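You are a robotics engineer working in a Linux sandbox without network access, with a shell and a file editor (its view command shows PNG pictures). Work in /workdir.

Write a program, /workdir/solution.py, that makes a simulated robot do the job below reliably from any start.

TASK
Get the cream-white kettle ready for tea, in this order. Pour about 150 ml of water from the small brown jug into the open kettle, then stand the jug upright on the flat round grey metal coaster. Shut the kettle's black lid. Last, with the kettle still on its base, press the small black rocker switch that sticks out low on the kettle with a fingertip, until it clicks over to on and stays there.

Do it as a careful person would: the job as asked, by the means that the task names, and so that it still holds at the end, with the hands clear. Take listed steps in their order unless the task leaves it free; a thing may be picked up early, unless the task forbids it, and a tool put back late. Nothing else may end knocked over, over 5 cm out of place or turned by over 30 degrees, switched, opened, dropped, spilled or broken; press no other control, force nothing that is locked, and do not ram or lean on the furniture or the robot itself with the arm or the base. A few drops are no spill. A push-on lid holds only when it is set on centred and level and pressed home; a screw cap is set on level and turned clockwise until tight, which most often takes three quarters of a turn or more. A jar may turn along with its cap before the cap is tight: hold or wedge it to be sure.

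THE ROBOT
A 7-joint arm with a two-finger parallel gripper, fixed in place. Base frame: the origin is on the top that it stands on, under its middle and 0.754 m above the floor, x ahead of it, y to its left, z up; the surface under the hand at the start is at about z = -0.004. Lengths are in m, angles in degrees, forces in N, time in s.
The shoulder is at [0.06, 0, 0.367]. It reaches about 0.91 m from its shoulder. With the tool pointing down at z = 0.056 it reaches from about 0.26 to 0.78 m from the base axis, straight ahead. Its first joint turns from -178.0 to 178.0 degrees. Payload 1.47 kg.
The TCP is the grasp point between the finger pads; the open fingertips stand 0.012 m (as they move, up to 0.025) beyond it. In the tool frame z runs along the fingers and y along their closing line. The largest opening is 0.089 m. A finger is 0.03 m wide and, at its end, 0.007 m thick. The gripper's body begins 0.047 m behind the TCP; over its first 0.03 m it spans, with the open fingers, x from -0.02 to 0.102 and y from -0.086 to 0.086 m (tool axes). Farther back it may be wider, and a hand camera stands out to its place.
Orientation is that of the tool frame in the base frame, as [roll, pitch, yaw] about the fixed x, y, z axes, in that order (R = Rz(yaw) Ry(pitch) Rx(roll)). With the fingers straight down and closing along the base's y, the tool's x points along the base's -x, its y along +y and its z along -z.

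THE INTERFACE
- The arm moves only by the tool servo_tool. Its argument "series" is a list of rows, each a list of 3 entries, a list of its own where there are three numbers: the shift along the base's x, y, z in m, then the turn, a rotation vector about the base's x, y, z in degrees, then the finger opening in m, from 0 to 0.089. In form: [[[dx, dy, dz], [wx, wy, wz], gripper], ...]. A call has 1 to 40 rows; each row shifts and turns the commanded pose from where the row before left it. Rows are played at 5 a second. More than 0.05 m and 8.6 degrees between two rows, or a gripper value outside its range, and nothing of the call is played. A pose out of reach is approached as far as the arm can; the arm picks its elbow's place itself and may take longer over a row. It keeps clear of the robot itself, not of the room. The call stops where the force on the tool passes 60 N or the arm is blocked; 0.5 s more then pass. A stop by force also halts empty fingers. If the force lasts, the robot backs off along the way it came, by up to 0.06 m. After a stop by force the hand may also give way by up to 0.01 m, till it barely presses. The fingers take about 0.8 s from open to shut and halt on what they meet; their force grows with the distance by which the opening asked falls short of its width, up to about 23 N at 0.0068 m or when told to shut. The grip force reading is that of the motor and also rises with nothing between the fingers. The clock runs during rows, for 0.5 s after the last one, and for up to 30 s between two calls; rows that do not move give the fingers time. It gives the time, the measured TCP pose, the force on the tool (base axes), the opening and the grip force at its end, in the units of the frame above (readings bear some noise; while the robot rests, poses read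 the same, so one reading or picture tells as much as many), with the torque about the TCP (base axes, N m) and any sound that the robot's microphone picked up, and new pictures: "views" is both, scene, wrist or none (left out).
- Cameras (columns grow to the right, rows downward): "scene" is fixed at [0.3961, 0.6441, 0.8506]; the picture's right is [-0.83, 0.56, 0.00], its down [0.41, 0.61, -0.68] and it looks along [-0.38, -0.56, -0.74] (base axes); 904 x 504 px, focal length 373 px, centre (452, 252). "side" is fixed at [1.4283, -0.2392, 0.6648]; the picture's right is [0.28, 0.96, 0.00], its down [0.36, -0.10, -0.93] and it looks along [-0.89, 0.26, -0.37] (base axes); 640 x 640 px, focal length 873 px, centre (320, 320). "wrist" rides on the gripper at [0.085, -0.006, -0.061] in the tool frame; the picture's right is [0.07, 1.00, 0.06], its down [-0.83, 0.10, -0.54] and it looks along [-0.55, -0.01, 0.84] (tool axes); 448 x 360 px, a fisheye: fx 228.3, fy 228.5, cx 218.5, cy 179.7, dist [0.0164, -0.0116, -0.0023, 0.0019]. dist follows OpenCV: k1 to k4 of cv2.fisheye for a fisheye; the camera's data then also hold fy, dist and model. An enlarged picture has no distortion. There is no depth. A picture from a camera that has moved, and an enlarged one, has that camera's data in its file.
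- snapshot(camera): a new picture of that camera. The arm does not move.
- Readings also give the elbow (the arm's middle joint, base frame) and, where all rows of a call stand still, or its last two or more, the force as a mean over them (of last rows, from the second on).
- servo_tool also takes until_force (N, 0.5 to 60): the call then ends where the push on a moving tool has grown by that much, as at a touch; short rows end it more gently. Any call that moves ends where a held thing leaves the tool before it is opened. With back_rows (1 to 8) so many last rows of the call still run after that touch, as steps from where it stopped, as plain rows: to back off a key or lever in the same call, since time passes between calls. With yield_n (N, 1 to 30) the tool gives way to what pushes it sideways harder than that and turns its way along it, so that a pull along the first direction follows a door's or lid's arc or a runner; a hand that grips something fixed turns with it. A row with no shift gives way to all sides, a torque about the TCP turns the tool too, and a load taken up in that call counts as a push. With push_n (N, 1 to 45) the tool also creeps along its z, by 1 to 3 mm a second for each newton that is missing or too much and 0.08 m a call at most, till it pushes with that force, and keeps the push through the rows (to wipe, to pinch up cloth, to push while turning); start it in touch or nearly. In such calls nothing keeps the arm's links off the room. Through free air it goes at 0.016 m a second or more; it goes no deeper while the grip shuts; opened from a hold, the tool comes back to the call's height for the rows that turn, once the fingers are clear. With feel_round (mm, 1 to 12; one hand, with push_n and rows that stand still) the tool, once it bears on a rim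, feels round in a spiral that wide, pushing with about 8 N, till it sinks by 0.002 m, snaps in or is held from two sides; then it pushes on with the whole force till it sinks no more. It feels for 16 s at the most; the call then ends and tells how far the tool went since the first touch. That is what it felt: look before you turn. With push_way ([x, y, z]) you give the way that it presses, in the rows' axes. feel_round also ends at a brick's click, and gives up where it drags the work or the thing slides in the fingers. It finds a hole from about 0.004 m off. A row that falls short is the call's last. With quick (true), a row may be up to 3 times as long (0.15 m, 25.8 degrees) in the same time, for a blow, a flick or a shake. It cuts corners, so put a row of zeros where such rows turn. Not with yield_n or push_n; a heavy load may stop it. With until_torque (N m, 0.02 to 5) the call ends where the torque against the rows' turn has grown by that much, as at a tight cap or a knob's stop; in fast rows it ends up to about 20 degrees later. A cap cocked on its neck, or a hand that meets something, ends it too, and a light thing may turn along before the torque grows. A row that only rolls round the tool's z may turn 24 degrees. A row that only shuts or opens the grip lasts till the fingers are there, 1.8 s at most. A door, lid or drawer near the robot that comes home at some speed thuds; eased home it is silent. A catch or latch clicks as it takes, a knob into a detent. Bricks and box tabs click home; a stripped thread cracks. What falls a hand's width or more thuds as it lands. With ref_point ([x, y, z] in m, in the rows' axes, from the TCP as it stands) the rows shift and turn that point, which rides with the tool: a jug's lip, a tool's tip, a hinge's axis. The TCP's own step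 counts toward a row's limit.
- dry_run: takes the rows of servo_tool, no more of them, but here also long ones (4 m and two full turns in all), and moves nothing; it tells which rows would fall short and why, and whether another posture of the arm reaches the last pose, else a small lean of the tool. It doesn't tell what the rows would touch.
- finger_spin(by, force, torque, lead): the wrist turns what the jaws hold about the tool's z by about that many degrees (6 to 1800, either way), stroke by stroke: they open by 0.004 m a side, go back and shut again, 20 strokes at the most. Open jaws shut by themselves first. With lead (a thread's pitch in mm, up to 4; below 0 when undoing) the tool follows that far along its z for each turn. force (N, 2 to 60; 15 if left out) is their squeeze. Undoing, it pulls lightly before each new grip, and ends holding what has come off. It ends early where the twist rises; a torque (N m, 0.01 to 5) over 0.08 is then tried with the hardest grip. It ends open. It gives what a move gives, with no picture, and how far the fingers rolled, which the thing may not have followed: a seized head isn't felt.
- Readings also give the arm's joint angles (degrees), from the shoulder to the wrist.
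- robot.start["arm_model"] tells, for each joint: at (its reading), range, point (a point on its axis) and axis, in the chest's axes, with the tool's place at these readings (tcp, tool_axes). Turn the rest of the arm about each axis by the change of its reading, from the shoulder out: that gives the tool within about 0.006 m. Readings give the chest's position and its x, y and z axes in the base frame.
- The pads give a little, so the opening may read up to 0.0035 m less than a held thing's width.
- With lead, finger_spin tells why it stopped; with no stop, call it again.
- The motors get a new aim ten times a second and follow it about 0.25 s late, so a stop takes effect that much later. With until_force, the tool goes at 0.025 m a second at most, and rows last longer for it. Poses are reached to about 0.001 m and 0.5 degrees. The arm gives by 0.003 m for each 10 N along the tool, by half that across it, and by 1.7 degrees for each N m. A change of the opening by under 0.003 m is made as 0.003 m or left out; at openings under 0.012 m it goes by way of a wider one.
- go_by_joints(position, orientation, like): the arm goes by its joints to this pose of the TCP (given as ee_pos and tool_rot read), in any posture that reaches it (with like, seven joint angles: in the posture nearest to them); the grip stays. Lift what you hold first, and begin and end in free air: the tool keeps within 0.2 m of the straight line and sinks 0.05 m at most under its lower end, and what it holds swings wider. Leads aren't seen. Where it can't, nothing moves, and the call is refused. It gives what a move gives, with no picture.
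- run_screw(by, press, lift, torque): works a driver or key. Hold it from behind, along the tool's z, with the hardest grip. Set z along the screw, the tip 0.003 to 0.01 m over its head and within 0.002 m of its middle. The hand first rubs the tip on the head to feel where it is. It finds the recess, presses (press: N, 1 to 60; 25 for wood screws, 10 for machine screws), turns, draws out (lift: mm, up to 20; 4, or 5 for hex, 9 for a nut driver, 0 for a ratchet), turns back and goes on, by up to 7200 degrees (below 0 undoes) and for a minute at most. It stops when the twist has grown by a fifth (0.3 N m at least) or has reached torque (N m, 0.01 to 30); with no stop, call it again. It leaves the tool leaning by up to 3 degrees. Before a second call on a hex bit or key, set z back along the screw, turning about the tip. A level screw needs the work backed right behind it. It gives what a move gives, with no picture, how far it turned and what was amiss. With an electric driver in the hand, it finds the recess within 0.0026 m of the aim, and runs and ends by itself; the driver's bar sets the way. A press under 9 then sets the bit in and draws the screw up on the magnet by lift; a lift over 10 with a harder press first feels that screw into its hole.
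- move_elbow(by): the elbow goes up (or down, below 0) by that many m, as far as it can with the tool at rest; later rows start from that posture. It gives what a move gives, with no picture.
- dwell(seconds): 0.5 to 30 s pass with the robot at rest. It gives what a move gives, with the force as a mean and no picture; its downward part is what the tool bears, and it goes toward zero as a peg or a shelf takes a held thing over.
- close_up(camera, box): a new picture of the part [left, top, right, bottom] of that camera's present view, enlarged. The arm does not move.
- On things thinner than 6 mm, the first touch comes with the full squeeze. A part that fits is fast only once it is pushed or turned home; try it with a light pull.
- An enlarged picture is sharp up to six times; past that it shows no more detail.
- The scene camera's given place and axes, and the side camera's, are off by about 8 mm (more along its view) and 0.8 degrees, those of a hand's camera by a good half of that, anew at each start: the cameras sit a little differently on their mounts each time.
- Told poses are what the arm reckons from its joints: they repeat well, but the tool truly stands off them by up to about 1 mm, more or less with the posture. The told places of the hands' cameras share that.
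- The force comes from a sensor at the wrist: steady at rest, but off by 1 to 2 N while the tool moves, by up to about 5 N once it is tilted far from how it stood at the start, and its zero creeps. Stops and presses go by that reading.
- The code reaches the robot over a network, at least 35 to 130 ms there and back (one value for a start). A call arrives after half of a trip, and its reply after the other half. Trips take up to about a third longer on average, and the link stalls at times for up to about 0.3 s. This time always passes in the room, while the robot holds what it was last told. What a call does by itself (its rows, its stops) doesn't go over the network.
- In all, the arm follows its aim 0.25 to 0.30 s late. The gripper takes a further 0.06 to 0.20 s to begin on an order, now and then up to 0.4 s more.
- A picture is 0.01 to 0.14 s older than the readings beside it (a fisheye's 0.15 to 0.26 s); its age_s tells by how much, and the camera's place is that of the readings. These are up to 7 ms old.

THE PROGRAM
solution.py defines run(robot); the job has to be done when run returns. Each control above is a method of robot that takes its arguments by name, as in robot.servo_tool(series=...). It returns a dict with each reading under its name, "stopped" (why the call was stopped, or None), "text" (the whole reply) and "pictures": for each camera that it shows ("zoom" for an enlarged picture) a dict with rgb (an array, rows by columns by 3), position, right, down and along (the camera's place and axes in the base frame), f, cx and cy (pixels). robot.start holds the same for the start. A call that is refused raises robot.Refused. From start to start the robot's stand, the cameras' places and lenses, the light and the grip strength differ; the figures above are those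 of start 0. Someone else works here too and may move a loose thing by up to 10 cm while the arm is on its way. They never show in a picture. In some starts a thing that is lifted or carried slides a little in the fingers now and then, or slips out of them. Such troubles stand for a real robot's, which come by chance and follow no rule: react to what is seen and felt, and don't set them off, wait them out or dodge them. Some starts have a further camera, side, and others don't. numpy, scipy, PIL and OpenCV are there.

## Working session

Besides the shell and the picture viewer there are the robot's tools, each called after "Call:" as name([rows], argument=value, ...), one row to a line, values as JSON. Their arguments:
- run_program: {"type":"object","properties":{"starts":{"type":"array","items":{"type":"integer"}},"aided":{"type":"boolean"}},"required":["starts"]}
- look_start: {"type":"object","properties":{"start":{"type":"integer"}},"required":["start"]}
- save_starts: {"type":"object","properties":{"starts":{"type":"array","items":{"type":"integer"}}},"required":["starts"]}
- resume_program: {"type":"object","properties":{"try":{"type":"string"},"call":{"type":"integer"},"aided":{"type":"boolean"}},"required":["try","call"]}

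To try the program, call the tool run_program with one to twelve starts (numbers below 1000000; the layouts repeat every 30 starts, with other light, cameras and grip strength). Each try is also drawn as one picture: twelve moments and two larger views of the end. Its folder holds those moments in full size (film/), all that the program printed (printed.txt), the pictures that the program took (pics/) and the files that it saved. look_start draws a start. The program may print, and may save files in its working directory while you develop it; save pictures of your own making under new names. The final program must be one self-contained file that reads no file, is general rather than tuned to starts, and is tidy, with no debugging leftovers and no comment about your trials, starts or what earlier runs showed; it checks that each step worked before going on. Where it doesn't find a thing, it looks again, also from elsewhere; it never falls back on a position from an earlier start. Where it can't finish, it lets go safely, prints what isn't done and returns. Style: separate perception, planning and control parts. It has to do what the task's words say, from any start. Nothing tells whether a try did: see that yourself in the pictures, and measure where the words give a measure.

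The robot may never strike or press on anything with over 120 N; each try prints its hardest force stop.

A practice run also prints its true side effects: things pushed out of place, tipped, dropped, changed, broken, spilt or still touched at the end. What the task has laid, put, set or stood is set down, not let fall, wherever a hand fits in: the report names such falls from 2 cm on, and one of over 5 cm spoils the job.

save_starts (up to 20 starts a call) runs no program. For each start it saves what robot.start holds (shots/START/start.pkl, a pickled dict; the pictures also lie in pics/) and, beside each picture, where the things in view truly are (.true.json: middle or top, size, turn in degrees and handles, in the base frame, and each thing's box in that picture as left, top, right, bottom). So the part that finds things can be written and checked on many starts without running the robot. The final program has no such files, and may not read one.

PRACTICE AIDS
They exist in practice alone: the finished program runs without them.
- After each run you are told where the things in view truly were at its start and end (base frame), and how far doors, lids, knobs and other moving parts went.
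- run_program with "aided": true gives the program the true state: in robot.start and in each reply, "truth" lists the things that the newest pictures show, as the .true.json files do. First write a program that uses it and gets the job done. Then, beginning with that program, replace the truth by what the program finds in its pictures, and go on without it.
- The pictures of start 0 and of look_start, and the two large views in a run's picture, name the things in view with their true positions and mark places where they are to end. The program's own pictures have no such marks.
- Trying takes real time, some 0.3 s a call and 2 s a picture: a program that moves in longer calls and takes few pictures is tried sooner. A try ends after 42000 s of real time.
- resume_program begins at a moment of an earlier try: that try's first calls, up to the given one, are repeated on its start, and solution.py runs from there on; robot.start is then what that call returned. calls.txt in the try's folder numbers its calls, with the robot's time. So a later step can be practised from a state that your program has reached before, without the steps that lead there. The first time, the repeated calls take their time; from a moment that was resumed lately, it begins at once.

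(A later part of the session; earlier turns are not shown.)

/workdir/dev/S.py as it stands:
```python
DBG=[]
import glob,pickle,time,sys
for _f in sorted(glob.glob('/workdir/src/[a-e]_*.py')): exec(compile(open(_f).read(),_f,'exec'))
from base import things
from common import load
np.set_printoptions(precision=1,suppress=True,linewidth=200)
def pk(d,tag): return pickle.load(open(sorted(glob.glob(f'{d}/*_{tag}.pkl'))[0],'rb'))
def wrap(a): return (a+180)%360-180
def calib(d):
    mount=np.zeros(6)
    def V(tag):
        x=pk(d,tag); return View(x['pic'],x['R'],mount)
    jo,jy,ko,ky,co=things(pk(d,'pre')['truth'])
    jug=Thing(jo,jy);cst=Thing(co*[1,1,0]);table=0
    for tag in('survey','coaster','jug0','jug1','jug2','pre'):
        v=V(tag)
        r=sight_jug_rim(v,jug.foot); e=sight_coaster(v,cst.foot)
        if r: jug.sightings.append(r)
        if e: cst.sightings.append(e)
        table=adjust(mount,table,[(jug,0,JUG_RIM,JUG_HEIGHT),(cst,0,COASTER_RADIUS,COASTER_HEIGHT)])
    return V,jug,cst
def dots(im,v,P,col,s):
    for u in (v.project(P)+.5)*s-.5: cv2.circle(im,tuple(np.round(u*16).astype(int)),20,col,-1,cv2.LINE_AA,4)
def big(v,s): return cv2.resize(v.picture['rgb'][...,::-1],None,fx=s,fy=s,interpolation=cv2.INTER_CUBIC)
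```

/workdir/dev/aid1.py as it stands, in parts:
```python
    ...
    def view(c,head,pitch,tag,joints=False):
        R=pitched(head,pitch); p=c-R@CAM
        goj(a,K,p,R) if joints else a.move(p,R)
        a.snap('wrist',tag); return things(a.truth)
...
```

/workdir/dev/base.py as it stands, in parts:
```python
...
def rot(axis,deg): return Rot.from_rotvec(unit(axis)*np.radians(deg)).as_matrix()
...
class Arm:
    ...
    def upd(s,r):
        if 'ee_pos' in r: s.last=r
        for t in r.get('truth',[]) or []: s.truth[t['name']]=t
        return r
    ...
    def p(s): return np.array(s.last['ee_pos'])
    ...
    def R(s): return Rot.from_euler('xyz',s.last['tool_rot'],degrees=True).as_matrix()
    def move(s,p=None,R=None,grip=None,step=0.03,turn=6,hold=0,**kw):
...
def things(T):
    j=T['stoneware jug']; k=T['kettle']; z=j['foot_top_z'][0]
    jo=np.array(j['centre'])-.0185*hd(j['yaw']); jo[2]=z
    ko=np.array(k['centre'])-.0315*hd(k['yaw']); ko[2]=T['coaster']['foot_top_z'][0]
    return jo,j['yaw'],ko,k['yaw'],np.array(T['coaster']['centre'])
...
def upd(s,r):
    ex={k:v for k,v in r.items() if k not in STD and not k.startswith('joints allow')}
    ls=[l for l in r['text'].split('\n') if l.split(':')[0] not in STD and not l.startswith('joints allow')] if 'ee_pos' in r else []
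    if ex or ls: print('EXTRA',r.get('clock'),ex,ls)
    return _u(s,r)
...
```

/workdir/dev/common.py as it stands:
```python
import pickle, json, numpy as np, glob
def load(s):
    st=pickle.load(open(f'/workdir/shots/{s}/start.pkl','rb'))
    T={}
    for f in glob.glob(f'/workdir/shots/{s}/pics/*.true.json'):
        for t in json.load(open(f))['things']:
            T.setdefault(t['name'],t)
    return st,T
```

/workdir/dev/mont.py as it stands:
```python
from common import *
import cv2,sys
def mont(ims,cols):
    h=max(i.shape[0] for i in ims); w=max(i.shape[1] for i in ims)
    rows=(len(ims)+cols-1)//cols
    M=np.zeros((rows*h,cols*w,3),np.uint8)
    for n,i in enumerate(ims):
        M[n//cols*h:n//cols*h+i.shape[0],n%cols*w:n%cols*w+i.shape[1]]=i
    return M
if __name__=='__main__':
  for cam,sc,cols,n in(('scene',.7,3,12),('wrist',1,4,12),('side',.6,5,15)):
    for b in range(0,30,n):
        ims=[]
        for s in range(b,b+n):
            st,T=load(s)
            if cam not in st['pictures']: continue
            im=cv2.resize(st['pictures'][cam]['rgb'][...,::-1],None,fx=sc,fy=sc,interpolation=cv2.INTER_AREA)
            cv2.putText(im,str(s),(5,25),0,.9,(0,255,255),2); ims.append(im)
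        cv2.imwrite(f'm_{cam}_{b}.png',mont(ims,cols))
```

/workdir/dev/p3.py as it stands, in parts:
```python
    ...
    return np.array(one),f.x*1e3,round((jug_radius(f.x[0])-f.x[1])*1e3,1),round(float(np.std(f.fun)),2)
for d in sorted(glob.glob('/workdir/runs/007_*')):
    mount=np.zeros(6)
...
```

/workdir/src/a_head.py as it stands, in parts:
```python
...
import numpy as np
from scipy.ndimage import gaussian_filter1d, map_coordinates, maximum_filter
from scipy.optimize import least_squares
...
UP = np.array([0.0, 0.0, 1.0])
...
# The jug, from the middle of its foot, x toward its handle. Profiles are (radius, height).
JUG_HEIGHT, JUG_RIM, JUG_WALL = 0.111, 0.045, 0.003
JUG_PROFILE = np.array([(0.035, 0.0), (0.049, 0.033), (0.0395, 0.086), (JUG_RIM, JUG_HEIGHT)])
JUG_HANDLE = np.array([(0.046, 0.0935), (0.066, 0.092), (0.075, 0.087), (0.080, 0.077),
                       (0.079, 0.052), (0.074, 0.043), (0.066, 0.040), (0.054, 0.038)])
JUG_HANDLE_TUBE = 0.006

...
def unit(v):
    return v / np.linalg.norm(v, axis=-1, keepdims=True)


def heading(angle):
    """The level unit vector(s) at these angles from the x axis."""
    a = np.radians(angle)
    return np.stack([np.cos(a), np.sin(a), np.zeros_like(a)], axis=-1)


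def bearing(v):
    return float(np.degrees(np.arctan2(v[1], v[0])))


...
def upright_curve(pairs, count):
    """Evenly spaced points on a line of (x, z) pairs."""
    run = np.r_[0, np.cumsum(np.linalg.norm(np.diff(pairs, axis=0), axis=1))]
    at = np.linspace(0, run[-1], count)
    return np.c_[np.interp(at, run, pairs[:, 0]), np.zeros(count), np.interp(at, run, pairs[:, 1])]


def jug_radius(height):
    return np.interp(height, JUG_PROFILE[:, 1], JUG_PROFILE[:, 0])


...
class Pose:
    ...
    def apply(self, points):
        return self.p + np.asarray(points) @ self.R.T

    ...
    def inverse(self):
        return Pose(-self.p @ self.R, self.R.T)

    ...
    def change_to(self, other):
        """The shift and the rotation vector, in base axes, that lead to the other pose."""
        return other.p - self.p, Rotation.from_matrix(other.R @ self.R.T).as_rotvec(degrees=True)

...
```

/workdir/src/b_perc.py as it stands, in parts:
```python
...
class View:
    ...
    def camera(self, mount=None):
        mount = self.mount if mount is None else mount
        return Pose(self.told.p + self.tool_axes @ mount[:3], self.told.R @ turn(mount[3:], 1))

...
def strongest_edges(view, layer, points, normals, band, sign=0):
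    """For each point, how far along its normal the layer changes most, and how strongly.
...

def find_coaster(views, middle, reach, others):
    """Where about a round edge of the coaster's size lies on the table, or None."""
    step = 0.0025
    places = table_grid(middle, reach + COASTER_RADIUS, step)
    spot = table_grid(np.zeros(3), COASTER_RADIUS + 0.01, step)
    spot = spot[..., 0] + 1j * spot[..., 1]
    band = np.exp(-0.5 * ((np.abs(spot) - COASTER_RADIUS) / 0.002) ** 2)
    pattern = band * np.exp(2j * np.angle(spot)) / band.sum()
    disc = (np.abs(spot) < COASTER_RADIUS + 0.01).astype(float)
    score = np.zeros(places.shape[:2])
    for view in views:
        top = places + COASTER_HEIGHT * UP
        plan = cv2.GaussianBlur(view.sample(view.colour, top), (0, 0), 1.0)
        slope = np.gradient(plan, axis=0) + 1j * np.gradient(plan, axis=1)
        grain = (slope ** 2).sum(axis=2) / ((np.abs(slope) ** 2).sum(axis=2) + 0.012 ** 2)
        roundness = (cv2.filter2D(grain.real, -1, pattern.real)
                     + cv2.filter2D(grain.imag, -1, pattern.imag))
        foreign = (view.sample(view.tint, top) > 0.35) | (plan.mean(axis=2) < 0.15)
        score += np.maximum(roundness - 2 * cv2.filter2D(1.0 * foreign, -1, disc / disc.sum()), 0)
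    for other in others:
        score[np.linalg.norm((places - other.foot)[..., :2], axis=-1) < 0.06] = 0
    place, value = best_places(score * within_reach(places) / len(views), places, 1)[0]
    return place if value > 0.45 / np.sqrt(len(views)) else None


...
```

View /workdir/dev/v.png

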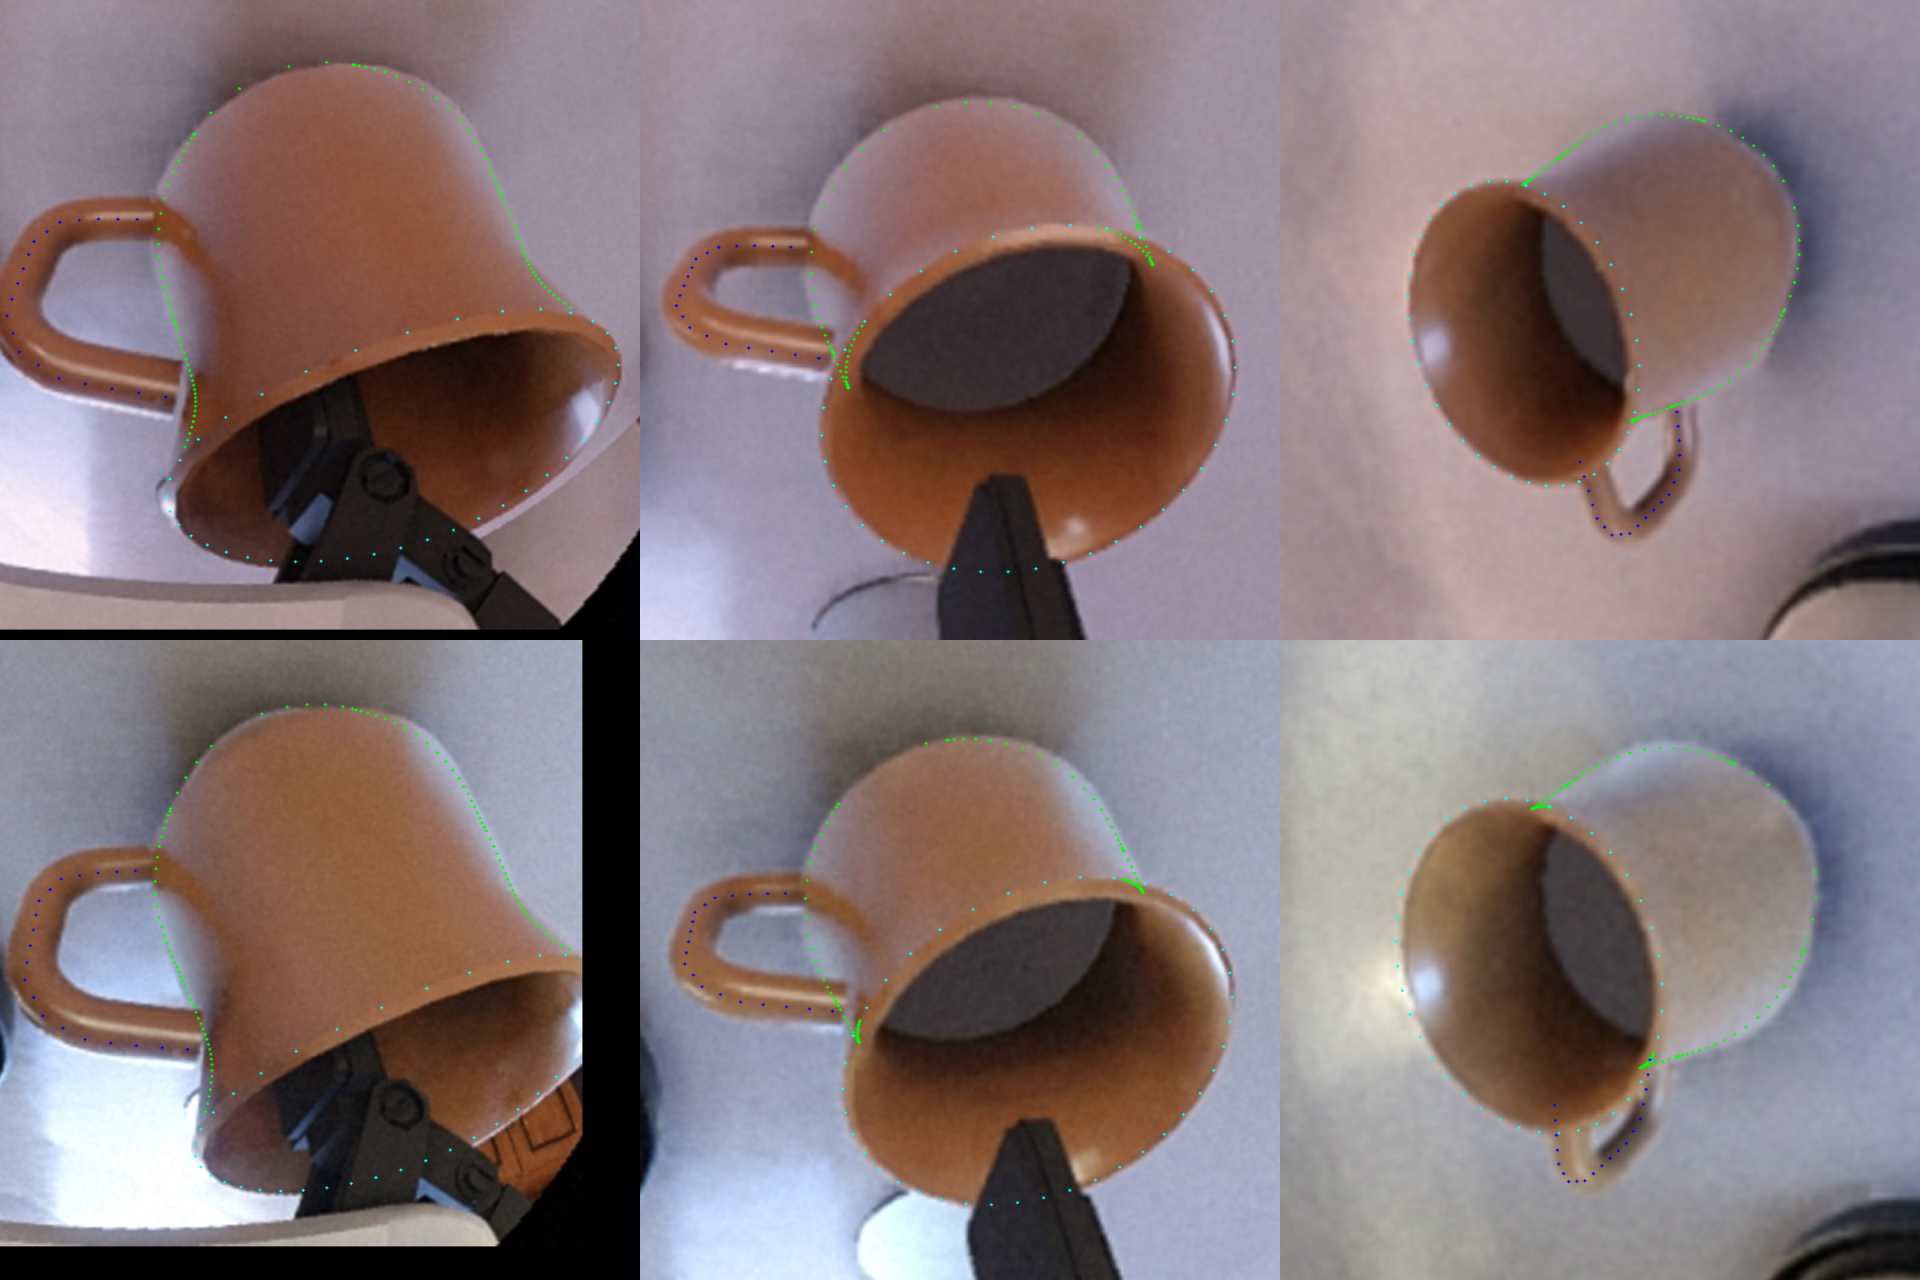

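```bash
cd /workdir && python3 - <<'E'
s=open('src/a_head.py').read()
s=s.replace("from scipy.ndimage","from scipy.interpolate import PchipInterpolator\nfrom scipy.ndimage")
s=s.replace("""JUG_HEIGHT, JUG_RIM, JUG_WALL = 0.111, 0.045, 0.003
JUG_PROFILE = np.array([(0.035, 0.0), (0.049, 0.033), (0.0395, 0.086), (JUG_RIM, JUG_HEIGHT)])
JUG_HANDLE = np.array([(0.046, 0.0935), (0.066, 0.092), (0.075, 0.087), (0.080, 0.077),
                       (0.079, 0.052), (0.074, 0.043), (0.066, 0.040), (0.054, 0.038)])
""","""JUG_HEIGHT, JUG_RIM, JUG_WALL, JUG_FLOOR = 0.111, 0.045, 0.0033, 0.005
JUG_PROFILE = np.array([(0.035, 0.0), (0.0435, 0.017), (0.048, 0.038), (0.044, 0.062),
                        (0.0395, 0.088), (JUG_RIM, JUG_HEIGHT)])
JUG_HANDLE = np.array([(0.046, 0.0925), (0.066, 0.091), (0.075, 0.086), (0.0795, 0.077),
                       (0.079, 0.052), (0.074, 0.043), (0.066, 0.039), (0.054, 0.037)])
""")
s=s.replace('''def jug_radius(height):
    return np.interp(height, JUG_PROFILE[:, 1], JUG_PROFILE[:, 0])
''','''jug_radius = PchipInterpolator(JUG_PROFILE[:, 1], JUG_PROFILE[:, 0])


def jug_content(level, tilt=0.0):
    """The water in a jug that leans so far, where it stands so high up the lower wall."""
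    heights, step = np.linspace(JUG_FLOOR, JUG_HEIGHT, 1000, retstep=True)
    radii = jug_radius(heights) - JUG_WALL
    shore = jug_radius(level) - JUG_WALL - (level - heights) / np.tan(np.radians(tilt + 1e-6))
    cut = np.clip(shore / radii, -1, 1)
    return float(1e6 * step * np.sum(radii ** 2 * (np.arccos(cut) - cut * np.sqrt(1 - cut ** 2))))
''')
open('src/a_head.py','w').write(s)
s=open('src/b_perc.py').read()
s=s.replace('''def find_coaster(''','''def jug_edges(eye):
    """The jug's outline as seen from a place in its frame: points, and normals across them."""
    heights = np.linspace(0.012, 0.09, 27)
    radii, flare = jug_radius(heights), jug_radius(heights, 1)
    grazing = (radii - flare * (heights - eye[2])) / np.hypot(*eye[:2])
    lines = []
    for side in (-1, 1):
        spokes = heading(bearing(eye) + side * np.degrees(np.arccos(np.clip(grazing, -1, 1))))
        lines.append(((spokes * radii[:, None] + UP * heights[:, None])[np.abs(grazing) < 1], 0))
        lines.append((upright_curve(JUG_HANDLE, 26)[2:-1], side * JUG_HANDLE_TUBE))
    near_rim = heading(bearing(eye) + np.linspace(-80, 80, 50)) * (JUG_RIM - JUG_WALL)
    lines.append((near_rim + JUG_HEIGHT * UP, 0))
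    points, normals = [], []
    for line, girth in lines:
        if len(line) > 1:
            normals.append(unit(np.cross(np.gradient(line, axis=0), line - eye)))
            points.append(line + girth * normals[-1])
    return np.vstack(points), np.vstack(normals)


def fit_jug(view, pose, size):
    """The pose of a jug close to the camera, and the share of its outline that was found."""
    for band in (0.008, 0.008, 0.005, 0.005, 0.003, 0.003):
        points, normals = jug_edges(pose.inverse().apply(view.camera().p) / size)
        points, normals = pose.apply(points * size), normals @ pose.R.T
        offset, strength = strongest_edges(view, view.colour, points, normals, band)
        pivot = points.mean(axis=0)
        terms = np.c_[normals, np.cross(points - pivot, normals) / 0.03]
        clear = np.minimum(strength / (np.median(strength) + 1e-6), 1)
        change = np.zeros(6)
        for scale in band * np.geomspace(0.6, 0.12, 6):
            weight = clear / (1 + ((offset - terms @ change) / scale) ** 2)
            change = np.linalg.solve(terms.T * weight @ terms + 0.5 * np.eye(6),
                                     terms.T * weight @ offset)
        swing = Rotation.from_rotvec(change[3:] / 0.03).as_matrix()
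        pose = Pose(pivot + change[:3] + swing @ (pose.p - pivot), swing @ pose.R)
    return pose, float(np.mean((np.abs(offset - terms @ change) < 0.0008) & (clear > 0.2)))


def find_coaster(''')
open('src/b_perc.py','w').write(s)
E
cd dev; cat > p5.py <<'E'
from S import *
print([ (t,round(min(jug_content(h,t) if h==.111 else 1e9 for h in(.111,))),round(max(jug_content(h,t) for h in np.linspace(.08,.111,32)))) for t in (55,60,65,70,72.3,73.2,74.9,75.7,78,81.9,83.4)])
print([(h,round(jug_content(h/1e3))) for h in (15.9,16.5,25,26.4,28.3,29.6,47,50,54)])
for d in sorted(glob.glob('/workdir/runs/007_*')):
    V,jug,c=calib(d); x=pk(d,'at'); held=Pose(x['p'],x['R']).inverse()@jug.pose
    print(d)
    for tag in 'at shut lift up t0 t42 u42 u0 c1 c3'.split():
        x=pk(d,tag); T=Pose(x['p'],x['R']); p,sh=fit_jug(V(tag),T@held,jug.size); h0=held; held=T.inverse()@p
        j=x['truth']['stoneware jug']; ct=T.inverse().apply(j['centre'])
        if tag=='at': print('  at',(held.apply([.0185,0,.055])-ct)*1e3,h0.change_to(held)[1],round(sh,2)); continue
        if tag=='shut': ref=held; c0=ct
        print('  ',tag,(held.apply([.0185,0,.055])-ref.apply([.0185,0,.055]))*1e3,(ct-c0)*1e3,ref.change_to(held)[1],j['tilt'],round(sh,2))
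E
python3 p5.py
```

```text
[(55, 243, 243), (60, 193, 193), (65, 146, 146), (70, 104, 105), (72.3, 86, 89), (73.2, 79, 83), (74.9, 68, 72), (75.7, 62, 68), (78, 48, 55), (81.9, 27, 38), (83.4, 20, 32)]
[(15.9, 48), (16.5, 52), (25, 97), (26.4, 105), (28.3, 116), (29.6, 124), (47, 231), (50, 250), (54, 272)]
/workdir/runs/007_start0
  at [3.8 1.5 0.1] [-3.7 -1.  -0.2] 0.5
   shut [0. 0. 0.] [0. 0. 0.] [0. 0. 0.] 0 0.47
   lift [-0.   0.4 -1.7] [-0.8  0.   0. ] [-0.8 -1.2  1.2] 0 0.47
   up [ 3.   1.2 -4.8] [ 0.   0.3 -0.2] [-2.5 -1.3 -0.4] 0 0.49
   t0 [-0.4 -2.4  2.8] [0.6 0.4 0.1] [ 3.8  2.2 -2.8] 1 0.53
   t42 [-0.9 -0.8  3.9] [ 0.7  0.4 -0.1] [ 3.3  2.5 -2. ] 42 0.48
   u42 [-0.1 -2.3  2.3] [ 0.3  0.6 -0.3] [ 2.5  2.2 -2.4] 41 0.44
   u0 [-0.6 -2.   3.2] [ 0.6  1.1 -0.4] [ 3.2  2.9 -3.8] 1 0.55
   c1 [-0.4  0.3 -0. ] [-0.2  1.1 -0.5] [-2.3  0.7 -1.3] 2 0.36
   c3 [-1.8 -0.9  5.2] [-0.3  1.1  0.5] [-1.8  2.8 -4.8] 2 0.48
/workdir/runs/007_start1
  at [-0.6  1.   4. ] [-3.4  2.6 -3.8] 0.55
   shut [0. 0. 0.] [0. 0. 0.] [0. 0. 0.] 0 0.53
   lift [-0.3 -0.2  0.6] [-0.  -0.6 -0.5] [ 0.1  0.  -0.1] 0 0.51
   up [ 1.7 -0.3 -6.4] [-0.4 -0.2 -1.2] [ 1.7 -3.7  6.8] 0 0.42
   t0 [ 2.3 -0.4 -3.8] [ 0.6 -0.3 -0.4] [ 3.1 -2.   4.2] 0 0.55
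   t42 [ 1.8  0.7 -5.2] [ 0.7 -0.7 -0.7] [ 1.9 -3.2  6.1] 42 0.59
   u42 [ 1.8  0.4 -5.5] [ 0.  -0.8 -0.5] [ 1.8 -3.2  6.2] 42 0.59
   u0 [ 2.  -0.4 -4.2] [ 0.  -0.2 -0.1] [ 2.9 -2.2  4. ] 0 0.55
   c1 [ 2.1  0.1 -4.1] [-0.2  0.1 -0.8] [ 2.4 -2.3  5.4] 0 0.55
   c3 [ 0.2 -0.5 -1.4] [-0.2  0.1 -0.8] [1.2 0.1 1.5] 0 0.42
/workdir/runs/007_start11
  at [-2.3 -0.7  7.1] [-3.4  2.3 -3.8] 0.49
   shut [0. 0. 0.] [0. 0. 0.] [0. 0. 0.] 0 0.45
   lift [-0.6  0.3  0.3] [ 0.8  0.5 -0.1] [ 0.1 -0.1  0.4] 0 0.46
   up [-0.2 -0.  -0.2] [0.1 1.1 0.7] [-0.7 -0.3 -0.1] 0 0.46
   t0 [ 1.2  1.2 -1.7] [-0.1  0.3 -0.2] [ 3.4 -0.1  3.9] 1 0.61
   t42 [ 1.6  0.2 -2.8] [0.4 0.3 1.1] [ 3.5 -0.7  2.1] 41 0.57
   u42 [ 1.3  1.2 -3.1] [0.7 0.6 0.3] [ 2.9 -1.3  3.9] 42 0.61
   u0 [ 1.3  1.2 -1.8] [0.3 0.7 0.8] [ 3.6 -0.2  3.6] 1 0.59
   c1 [-0.5  0.8 -2.6] [-0.   0.7  0.6] [ 3.6 -1.9  6.9] 1 0.5
   c3 [-0.4  0.1 -2. ] [0.  0.1 0.4] [ 3.9 -1.2  4.3] 1 0.48
/workdir/runs/007_start2
  at [ 1.5  2.4 -7.9] [-4.  -2.7  2.1] 0.47
   shut [0. 0. 0.] [0. 0. 0.] [0. 0. 0.] 0 0.47
   lift [-1.8 -0.5  1. ] [ 0.3 -0.4  0.1] [ 0.6 -0.1  1. ] 0 0.51
   up [ 0.8 -3.6  1.4] [ 0.7 -0.5 -0. ] [ 3.6  2.4 -5.4] 0 0.43
   t0 [-1.8 -1.   8. ] [-0.2 -0.5  0.4] [ 4.   5.4 -5.3] 0 0.55
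   t42 [-1.1 -1.   5.7] [ 0.1 -0.8  0.5] [ 3.8  3.8 -3.1] 42 0.57
   u42 [-1.2 -0.9  5.4] [-0.6 -0.7  0.5] [ 3.8  3.7 -3. ] 43 0.55
   u0 [-2.  -0.5  8.2] [-0.3 -0.2  0.2] [ 3.7  5.7 -4.1] 0 0.53
   c1 [ 0.7 -1.   3.9] [-0.1 -1.5  0.1] [ 2.4  3.2 -1.8] 0 0.5
   c3 [-1.3 -2.7  6.3] [-0.5 -1.1  0.3] [-0.1  4.3 -7.8] 0 0.44
/workdir/runs/007_start26
  at [-0.8  1.7  2.2] [-3.6  2.3 -3.4] 0.47
   shut [0. 0. 0.] [0. 0. 0.] [0. 0. 0.] 0 0.4
   lift [-1.1  0.4 -0.4] [-0.6 -0.1 -0.1] [-0.1 -1.   0.9] 0 0.37
   up [ 0.2  0.5 -1.3] [-0.2  0.1 -0.2] [-1.4 -1.3 -0.2] 0 0.46
   t0 [ 1.5  0.9 -2.3] [-0.9  0.3  0.1] [ 3.2 -0.6  3.1] 0 0.6
   t42 [ 1.7  1.1 -3. ] [-1.   0.9 -0.1] [ 2.8 -1.7  5. ] 42 0.63
   u42 [ 2.   1.5 -3.1] [-0.9  0.9  0.4] [ 2.8 -1.5  4.6] 42 0.65
   u0 [ 1.8  1.2 -2.5] [-0.7 -0.   0.4] [ 3.1 -0.9  3.4] 1 0.6
   c1 [ 3.   0.8 -5.4] [-0.6 -0.4 -0.1] [ 1.5 -2.8  4.9] 1 0.53
   c3 [-1.9  1.4 -5.9] [-0.9  0.1  0.1] [ 1.2 -6.  10.3] 1 0.47
/workdir/runs/007_start6
  at [-0.3  0.5  1.3] [-5.5 -0.6 -0.5] 0.42
   shut [0. 0. 0.] [0. 0. 0.] [0. 0. 0.] 0 0.44
   lift [-0.5 -0.4 -1. ] [-0.  -0.1  0.2] [ 0.  -0.9  1.3] 0 0.43
   up [ 0.1 -0.5  0.6] [0.2 0.6 0.6] [ 0.7 -0.1 -0.2] 0 0.47
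   t0 [ 0.5  0.7 -1.6] [-0.9  0.5  0.3] [ 4.2 -0.7  2.4] 0 0.54
   t42 [ 1.   0.8 -1.6] [-0.9  1.2  0.4] [ 4.  -0.8  4.2] 42 0.62
   u42 [ 0.9  0.8 -1.6] [-1.1  0.6 -0.1] [ 4.  -0.8  4.1] 42 0.66
   u0 [ 0.6  0.9 -1.8] [-0.9  0.3 -0.1] [ 3.9 -0.6  2.8] 0 0.53
   c1 [ 2.9 -2.  -6.6] [-0.6  0.3 -0. ] [ 3.7 -2.8  2.5] 0 0.51
   c3 [ 0.4 -0.6 -2.4] [-1.1  0.2  0.3] [ 1.2 -1.1  0.5] 0 0.39
/workdir/runs/007_start8
  at [-4.7  2.6  1.7] [-2.9 -2.2  5.9] 0.55
   shut [0. 0. 0.] [0. 0. 0.] [0. 0. 0.] 0 0.49
   lift [-0.4 -0.3 -1.1] [ 0.1 -0.7  0.6] [-0.4 -1.3  1.3] 0 0.53
   up [1.6 0.4 0.1] [ 0.1 -0.4 -0. ] [-0.3  1.1 -2.2] 0 0.54
   t0 [ 3.1 -1.1  0.2] [-0.9 -0.3  1.3] [ 1.8  1.4 -5. ] 1 0.49
   t42 [ 3.1 -0.2  1. ] [-1.4 -0.5  0.9] [ 1.9  2.  -3. ] 41 0.57
   u42 [2.8 0.8 0.3] [-1.4  0.7  0.3] [-1.4  2.4 -3.9] 38 0.51
   u0 [ 3.5  1.1 -0.8] [-1.   1.8 -0.4] [-2.2  1.5 -3.9] 4 0.49
   c1 [1.4 1.  0.7] [-1.3  0.7 -1.1] [-6.   2.9 -7.8] 4 0.47
   c3 [2.4 1.6 1.7] [-0.8  0.6 -0.8] [-0.9  3.1 -4.8] 4 0.49
/workdir/runs/007_start9
  at [ 0.6  0.2 -3.2] [-3.7 -2.2  3.1] 0.52
   shut [0. 0. 0.] [0. 0. 0.] [0. 0. 0.] 0 0.47
   lift [-0.3 -0.5  0.1] [ 0.4 -0.2 -0.1] [ 0.  0. -0.] 0 0.49
   up [ 1.1 -1.1  3.7] [ 0.1 -0.6 -0.8] [ 2.7  3.3 -1.2] 0 0.43
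   t0 [ 0.5 -0.6  5.9] [ 0.8 -0.9  0. ] [ 3.9  5.2 -5.3] 1 0.55
   t42 [ 0.4 -0.5  4. ] [ 0.5 -1.4 -0.9] [ 2.8  3.5 -2.8] 42 0.52
   u42 [ 0.8 -0.8  3.8] [ 1.4 -1.3 -0.7] [ 2.7  3.5 -2.7] 42 0.53
   u0 [ 0.5 -1.   5.8] [ 0.4 -1.1 -0.7] [ 3.6  5.2 -5.2] 1 0.53
   c1 [ 0.7 -0.2  3.8] [ 0.2 -0.1 -1.1] [ 2.4  4.  -2.7] 1 0.57
   c3 [ 0.1 -1.   4.6] [ 0.3 -0.5 -0.5] [ 3.   3.8 -4.4] 1 0.46
```

```bash
cd /workdir/dev; cat > p6.py <<'E'
from S import *
from mont import mont
ims=[]
for d in ('/workdir/runs/007_start0','/workdir/runs/007_start8'):
    V,jug,c=calib(d)
    vs=[V(t) for t in 'shut t0 u42 c3'.split()]
    ims+=[v.picture['rgb'][...,::-1].copy() for v in vs]
    ims+=[np.clip(np.dstack([v.light*0,v.warmth*350,v.tint*350]),0,255).astype(np.uint8) for v in vs]
cv2.imwrite('v.png',mont(ims,4))
E
python3 p6.py
```

```text
(no output)
```

View /workdir/dev/v.png

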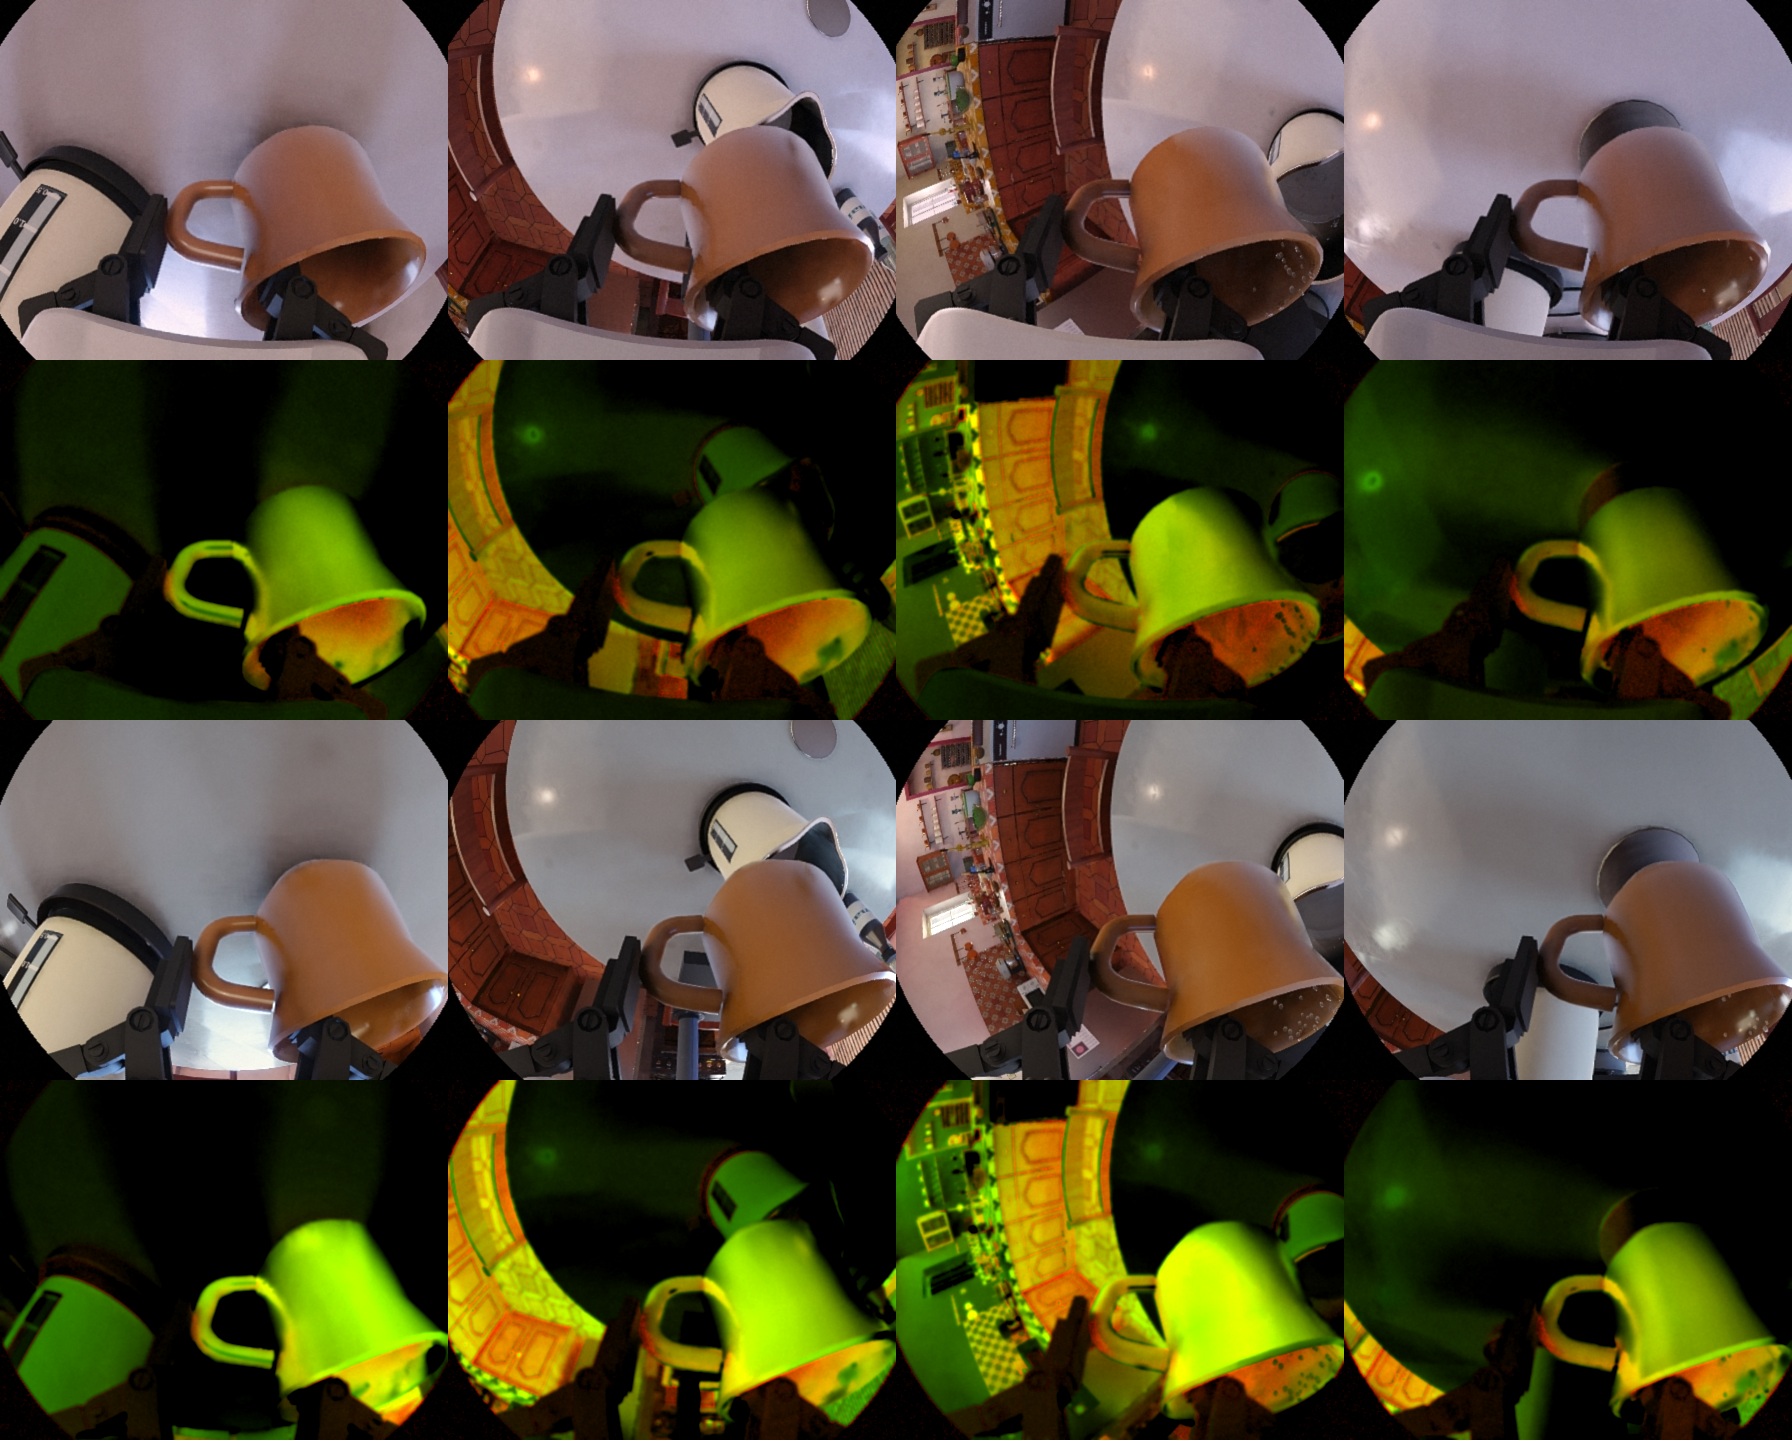

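```bash
cd /workdir && python3 - <<'E'
s=open('src/b_perc.py').read()
a=s.index('def jug_edges('); b=s.index('def find_coaster(')
s=s[:a]+'''def fit_held_jug(view, tool, held, size):
    """Follow the held jug by the near edge of its mouth, which is dark whatever lies behind.

    Between the pads it can slide and lean. Returns its pose in the tool's frame, or None.
    """
    eye = (tool @ held).inverse().apply(view.camera().p)
    spokes = heading(bearing(eye) + np.linspace(-85, 85, 70))
    edge = (spokes * (JUG_RIM - JUG_WALL) + JUG_HEIGHT * UP) * size
    for band in (0.012, 0.008, 0.005, 0.003, 0.003):
        points = (tool @ held).apply(edge)
        inward = unit(np.cross(np.gradient(points, axis=0), points - view.camera().p))
        offset, strength = strongest_edges(view, np.log(view.light + 0.1), points, inward, band, -1)
        normals = inward @ tool.R
        terms = np.c_[normals[:, 2], np.cross(held.apply(edge), normals)[:, :2] / [0.03, 0.1]]
        clear = np.clip(strength / (abs(np.median(strength)) + 1e-6), 0, 1)
        change = np.zeros(3)
        for scale in band * np.geomspace(1, 0.1, 8):
            weighted = terms.T * clear / (1 + ((offset - terms @ change) / scale) ** 2)
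            change = np.linalg.solve(weighted @ terms + 0.2 * np.eye(3), weighted @ offset)
        slip = Rotation.from_rotvec([change[1] / 0.03, change[2] / 0.1, 0]).as_matrix()
        held = Pose(change[0] * UP, slip) @ held
    found = (np.abs(offset - terms @ change) < 0.0008) & (strength > 0.02)
    DBG[:] = [found.mean(), np.median(strength)]
    return held if found.mean() > 0.4 else None


'''+s[b:]
open('src/b_perc.py','w').write(s)
E
cd dev; cat > p5.py <<'E'
from S import *
for d in sorted(glob.glob('/workdir/runs/007_*')):
    V,jug,c=calib(d); x=pk(d,'at'); h0=Pose(x['p'],x['R']).inverse()@jug.pose
    print(d)
    for tag in 'at shut lift up t0 t42 u42 u0 c3 post'.split():
        x=pk(d,tag); T=Pose(x['p'],x['R']); held=fit_held_jug(V(tag),T,h0,jug.size)
        if held is None: print('  ',tag,None,np.round(DBG,2).tolist()); continue
        j=x['truth']['stoneware jug']
        if tag=='shut': ref=held
        if tag in('at','shut'): print('  ',tag,h0.change_to(held)[0]*1e3,h0.change_to(held)[1],np.round(DBG,2).tolist()); continue
        print('  ',tag,(held@ref.inverse()).p[2].round(4)*1e3,ref.change_to(held)[1],j['tilt'],np.round(DBG,2).tolist())
E
python3 p5.py
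```

```text
/workdir/runs/007_start0
   at [-5.8  5.1 -6. ] [-3.3 -3.7 -0. ] [0.7, 0.16]
   shut [-5.8  6.8 -7.1] [-4.4 -3.8 -0. ] [0.74, 0.18]
   lift 0.2 [-0.1  0.3 -0. ] 0 [0.76, 0.18]
   up -0.1 [-0.6 -0.  -0.1] 0 [0.76, 0.19]
   t0 1.4 [ 3.3  4.  -0. ] 1 [0.9, 0.17]
   t42 1.0 [ 3.3  3.7 -0. ] 42 [0.91, 0.12]
   u42 2.2 [ 1.5  3.8 -0.1] 41 [0.91, 0.12]
   u0 1.8 [ 2.1  4.1 -0.1] 1 [0.93, 0.16]
   c3 3.9 [ 4.1  7.3 -0.1] 2 [0.73, 0.15]
   post None [0.03, 0.0]
/workdir/runs/007_start1
   at [-3.7  3.8 -4.1] [-2.6 -2.5 -0. ] [0.67, 0.14]
   shut [-3.1  2.6 -3.2] [-1.7 -2.  -0. ] [0.64, 0.15]
   lift 0.2 [-0.2 -0.2 -0. ] 0 [0.61, 0.14]
   up -0.0 [-0.3  0.1 -0. ] 0 [0.64, 0.17]
   t0 1.8 [2.7 3.2 0. ] 0 [0.76, 0.18]
   t42 1.6 [3.5 4.2 0. ] 42 [0.79, 0.16]
   u42 1.5 [3. 4. 0.] 42 [0.8, 0.17]
   u0 1.9 [ 2.9  3.8 -0. ] 0 [0.76, 0.18]
   c3 2.1 [ 2.8  4.1 -0. ] 0 [0.61, 0.12]
   post None [0.1, 0.01]
/workdir/runs/007_start11
   at [-2.2  1.6 -4. ] [-1.  -1.4 -0. ] [0.73, 0.15]
   shut [-2.1  3.4 -5.1] [-2.1 -1.4 -0. ] [0.67, 0.16]
   lift -0.1 [0.5 0.4 0. ] 0 [0.71, 0.16]
   up 0.0 [-0.1  0.1  0. ] 0 [0.8, 0.16]
   t0 2.9 [ 4.3  6.9 -0. ] 1 [0.74, 0.21]
   t42 2.6 [3.2 5.6 0. ] 41 [0.81, 0.15]
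   u42 2.7 [3.5 6.1 0. ] 42 [0.83, 0.17]
   u0 2.2 [ 4.3  6.3 -0. ] 1 [0.79, 0.2]
   c3 3.0 [4.  6.9 0.1] 1 [0.74, 0.18]
   post None [0.26, 0.01]
/workdir/runs/007_start2
   at [-3.2  1.1 -3.2] [-0.8 -2.2  0. ] [0.76, 0.15]
   shut [-3.   0.9 -2.4] [-0.7 -2.   0. ] [0.77, 0.18]
   lift -0.2 [-0.2 -0.2 -0. ] 0 [0.76, 0.18]
   up 0.0 [0.2 0.3 0. ] 0 [0.74, 0.16]
   t0 1.1 [2.3 2.4 0. ] 0 [0.86, 0.19]
   t42 0.5 [1.7 1.6 0. ] 42 [0.76, 0.11]
   u42 0.5 [2.  2.1 0. ] 43 [0.77, 0.15]
   u0 1.1 [2.4 3.  0. ] 0 [0.83, 0.17]
   c3 1.7 [2.7 3.7 0. ] 0 [0.76, 0.14]
   post None [0.4, 0.05]
/workdir/runs/007_start26
   at [-1.3  1.6 -3.7] [-1.1 -0.9  0. ] [0.74, 0.11]
   shut [-4.9  6.  -7. ] [-4.  -3.4 -0.1] [0.64, 0.12]
   lift 0.1 [ 0.3  0.4 -0. ] 0 [0.66, 0.12]
   up 0.0 [0.8 0.8 0. ] 0 [0.7, 0.1]
   t0 3.4 [ 5.   7.7 -0. ] 0 [0.74, 0.16]
   t42 2.3 [ 3.1  4.4 -0. ] 42 [0.89, 0.11]
   u42 2.2 [3.9 5.  0. ] 42 [0.86, 0.15]
   u0 3.1 [ 5.3  7.3 -0. ] 1 [0.87, 0.16]
   c3 3.8 [ 5.8  8.6 -0. ] 1 [0.67, 0.15]
   post None [0.31, 0.05]
/workdir/runs/007_start6
   at [-5.4  4.8 -5.5] [-3.2 -3.6 -0. ] [0.77, 0.14]
   shut [-6.7  6.5 -6.7] [-4.3 -4.5 -0. ] [0.63, 0.15]
   lift -0.2 [-0.6 -0.5 -0. ] 0 [0.64, 0.16]
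   up 0.5 [-0.2 -0.1 -0. ] 0 [0.6, 0.15]
   t0 3.4 [ 4.1  6.5 -0. ] 0 [0.87, 0.17]
   t42 2.5 [ 2.8  4.5 -0. ] 42 [0.89, 0.1]
   u42 2.2 [ 2.7  4.1 -0. ] 42 [0.93, 0.11]
   u0 2.8 [ 3.5  5.8 -0. ] 0 [0.79, 0.17]
   c3 3.5 [ 4.2  7.  -0. ] 0 [0.83, 0.15]
   post None [0.29, 0.05]
/workdir/runs/007_start8
   at [-1.9  3.7 -5. ] [-2.4 -1.2 -0. ] [0.79, 0.16]
   shut [-3.9  6.2 -5.4] [-4.  -2.6 -0.1] [0.57, 0.14]
   lift -0.1 [ 0.  -0.1  0. ] 0 [0.57, 0.15]
   up 0.5 [ 1.3  1.7 -0. ] 0 [0.63, 0.16]
   t0 1.0 [ 4.1  4.5 -0. ] 1 [0.84, 0.18]
   t42 0.8 [3.8 4.3 0. ] 41 [0.83, 0.16]
   u42 2.5 [-0.7  3.9 -0.1] 38 [0.66, 0.15]
   u0 3.4 [ 1.7  6.7 -0.1] 4 [0.81, 0.19]
   c3 4.1000000000000005 [ 2.6  8.2 -0.1] 4 [0.8, 0.17]
   post None [0.37, 0.19]
/workdir/runs/007_start9
   at [-3.5  4.3 -5.5] [-2.9 -2.4 -0. ] [0.67, 0.14]
   shut [-1.4  1.5 -3.8] [-1. -1. -0.] [0.73, 0.16]
   lift 0.1 [-1.1 -0.5 -0. ] 0 [0.73, 0.16]
   up -0.0 [-0. -0.  0.] 0 [0.76, 0.16]
   t0 0.5 [2.7 2.6 0. ] 1 [0.6, 0.16]
   t42 1.0 [2.8 3.3 0. ] 42 [0.67, 0.13]
   u42 1.2 [2.6 3.1 0. ] 42 [0.69, 0.13]
   u0 1.0 [ 2.7  3.  -0. ] 1 [0.69, 0.16]
   c3 0.1 [-0.9 -0.5 -0. ] 1 [0.64, 0.13]
   post None [0.06, 0.0]
```

```bash
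cd /workdir && sed -n 20,45p runs/007_start26/calls.txt | cut -c1-150; sed -n 24,34p runs/007_start2/calls.txt | cut -c1-150; grep "^W" runs/007_start{26,2,6}/printed.txt
```

```text
20 27.7 s snapshot
21 29.1 s servo_tool
22 32.6 s dwell
23 32.7 s snapshot
24 36.3 s servo_tool
25 36.4 s snapshot
26 40.8 s servo_tool
27 42.6 s servo_tool
28 42.6 s snapshot
29 46.1 s servo_tool
30 49.6 s dwell
31 49.7 s snapshot
32 55.5 s servo_tool
33 59.1 s dwell
34 59.1 s snapshot
35 62.5 s servo_tool
36 62.6 s snapshot
37 66.0 s servo_tool
38 68.8 s servo_tool
39 68.9 s snapshot
40 71.3 s servo_tool
41 71.4 s snapshot
42 73.0 s servo_tool
43 73.1 s snapshot
44 76.6 s dwell
45 79.4 s servo_tool
24 37.0 s servo_tool
25 37.0 s snapshot
26 43.0 s servo_tool
27 44.8 s servo_tool
28 44.8 s snapshot
29 48.2 s servo_tool
30 51.8 s dwell
31 51.8 s snapshot
32 57.6 s servo_tool
33 61.2 s dwell
34 61.2 s snapshot
runs/007_start26/printed.txt:W empty 26.0 [-0.5, 0.16, 0.04] [-0.01, -0.07, 0.0]
runs/007_start26/printed.txt:W full 32.6 [-0.19, -0.12, -4.3] [-0.07, 0.16, -0.01]
runs/007_start26/printed.txt:W before 49.6 [-0.32, 0.24, -4.22] [-0.02, 0.03, -0.01]
runs/007_start26/printed.txt:W after 59.1 [-0.17, -0.12, -2.82] [0.04, 0.02, -0.04]
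runs/007_start26/printed.txt:W rest 76.6 [-0.54, -0.03, -2.35] [0.08, 0.02, 0.01]
runs/007_start26/printed.txt:W empty2 84.8 [-0.45, -0.22, 0.42] [0.06, -0.04, -0.01]
runs/007_start2/printed.txt:W empty 26.6 [-0.36, 0.05, 0.45] [-0.01, -0.06, 0.01]
runs/007_start2/printed.txt:W full 33.1 [-0.42, -0.06, -6.85] [0.15, 0.25, -0.01]
runs/007_start2/printed.txt:W before 51.8 [-0.14, 0.1, -6.8] [0.04, -0.12, 0.04]
runs/007_start2/printed.txt:W after 61.2 [-0.4, -0.05, -4.88] [0.03, -0.11, 0.04]
runs/007_start2/printed.txt:W rest 78.5 [-0.25, 0.04, -4.71] [0.17, -0.21, 0.0]
runs/007_start2/printed.txt:W empty2 86.6 [-0.2, -0.09, 0.49] [0.01, -0.03, 0.0]
runs/007_start6/printed.txt:W empty 26.5 [-0.34, -0.03, 0.19] [0.0, -0.05, 0.0]
runs/007_start6/printed.txt:W full 33.5 [-0.19, 0.33, -5.91] [-0.01, 0.27, -0.01]
runs/007_start6/printed.txt:W before 51.5 [-0.53, -0.22, -5.91] [0.09, -0.06, -0.06]
runs/007_start6/printed.txt:W after 61.1 [-0.74, -0.5, -5.12] [0.14, -0.07, -0.06]
runs/007_start6/printed.txt:W rest 79.2 [-0.1, -0.01, -5.01] [0.25, -0.02, 0.0]
runs/007_start6/printed.txt:W empty2 87.5 [-0.2, 0.08, -0.04] [-0.01, -0.02, 0.0]
```

```bash
cd /workdir && cp solution.py dev/sol_aid1.py && cat > dev/aid2.py <<'E'
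def run(robot):
    a=Arm(robot); a.grip=0; out=open('w.txt','w')
    def weigh(tag,s=2):
        r=a.upd(robot.dwell(seconds=s)); print(tag,r['clock'],r['mean force'],r['ft_torque'],r['ee_pos'],r['tool_rot'],file=out,flush=True)
    p,R=a.p,a.R
    for ser in ([[[0,0,.05],[0,0,0],0]],[[[0,0,.05],[0,0,0],0],[[0,0,.9],[0,0,0],0]],[[[0,0,0],[0,0,170],0]]*3):
        r=robot.dry_run(series=ser); print({k:v for k,v in r.items() if k!='truth'},file=out)
    for i in range(4): weigh('rest')
    for i in range(2):
        for name,d in(('from below',-UP*.008),('from above',UP*.008),('from front',R[:,0]*.02),('far above',UP*.04)):
            a.move(p+d,R,step=.01); a.move(p,R,step=.01); weigh(name)
    for i in range(2):
        for t in(-6,6):
            a.move(p,rot(R[:,0],t)@R,turn=3); a.move(p,R,turn=3); weigh(f'from tilt {t}')
    for i in range(6): weigh('rest',8)
    print('.'*1900)
E
cat dev/base.py dev/aid2.py > solution.py
```

```text
(no output)
```

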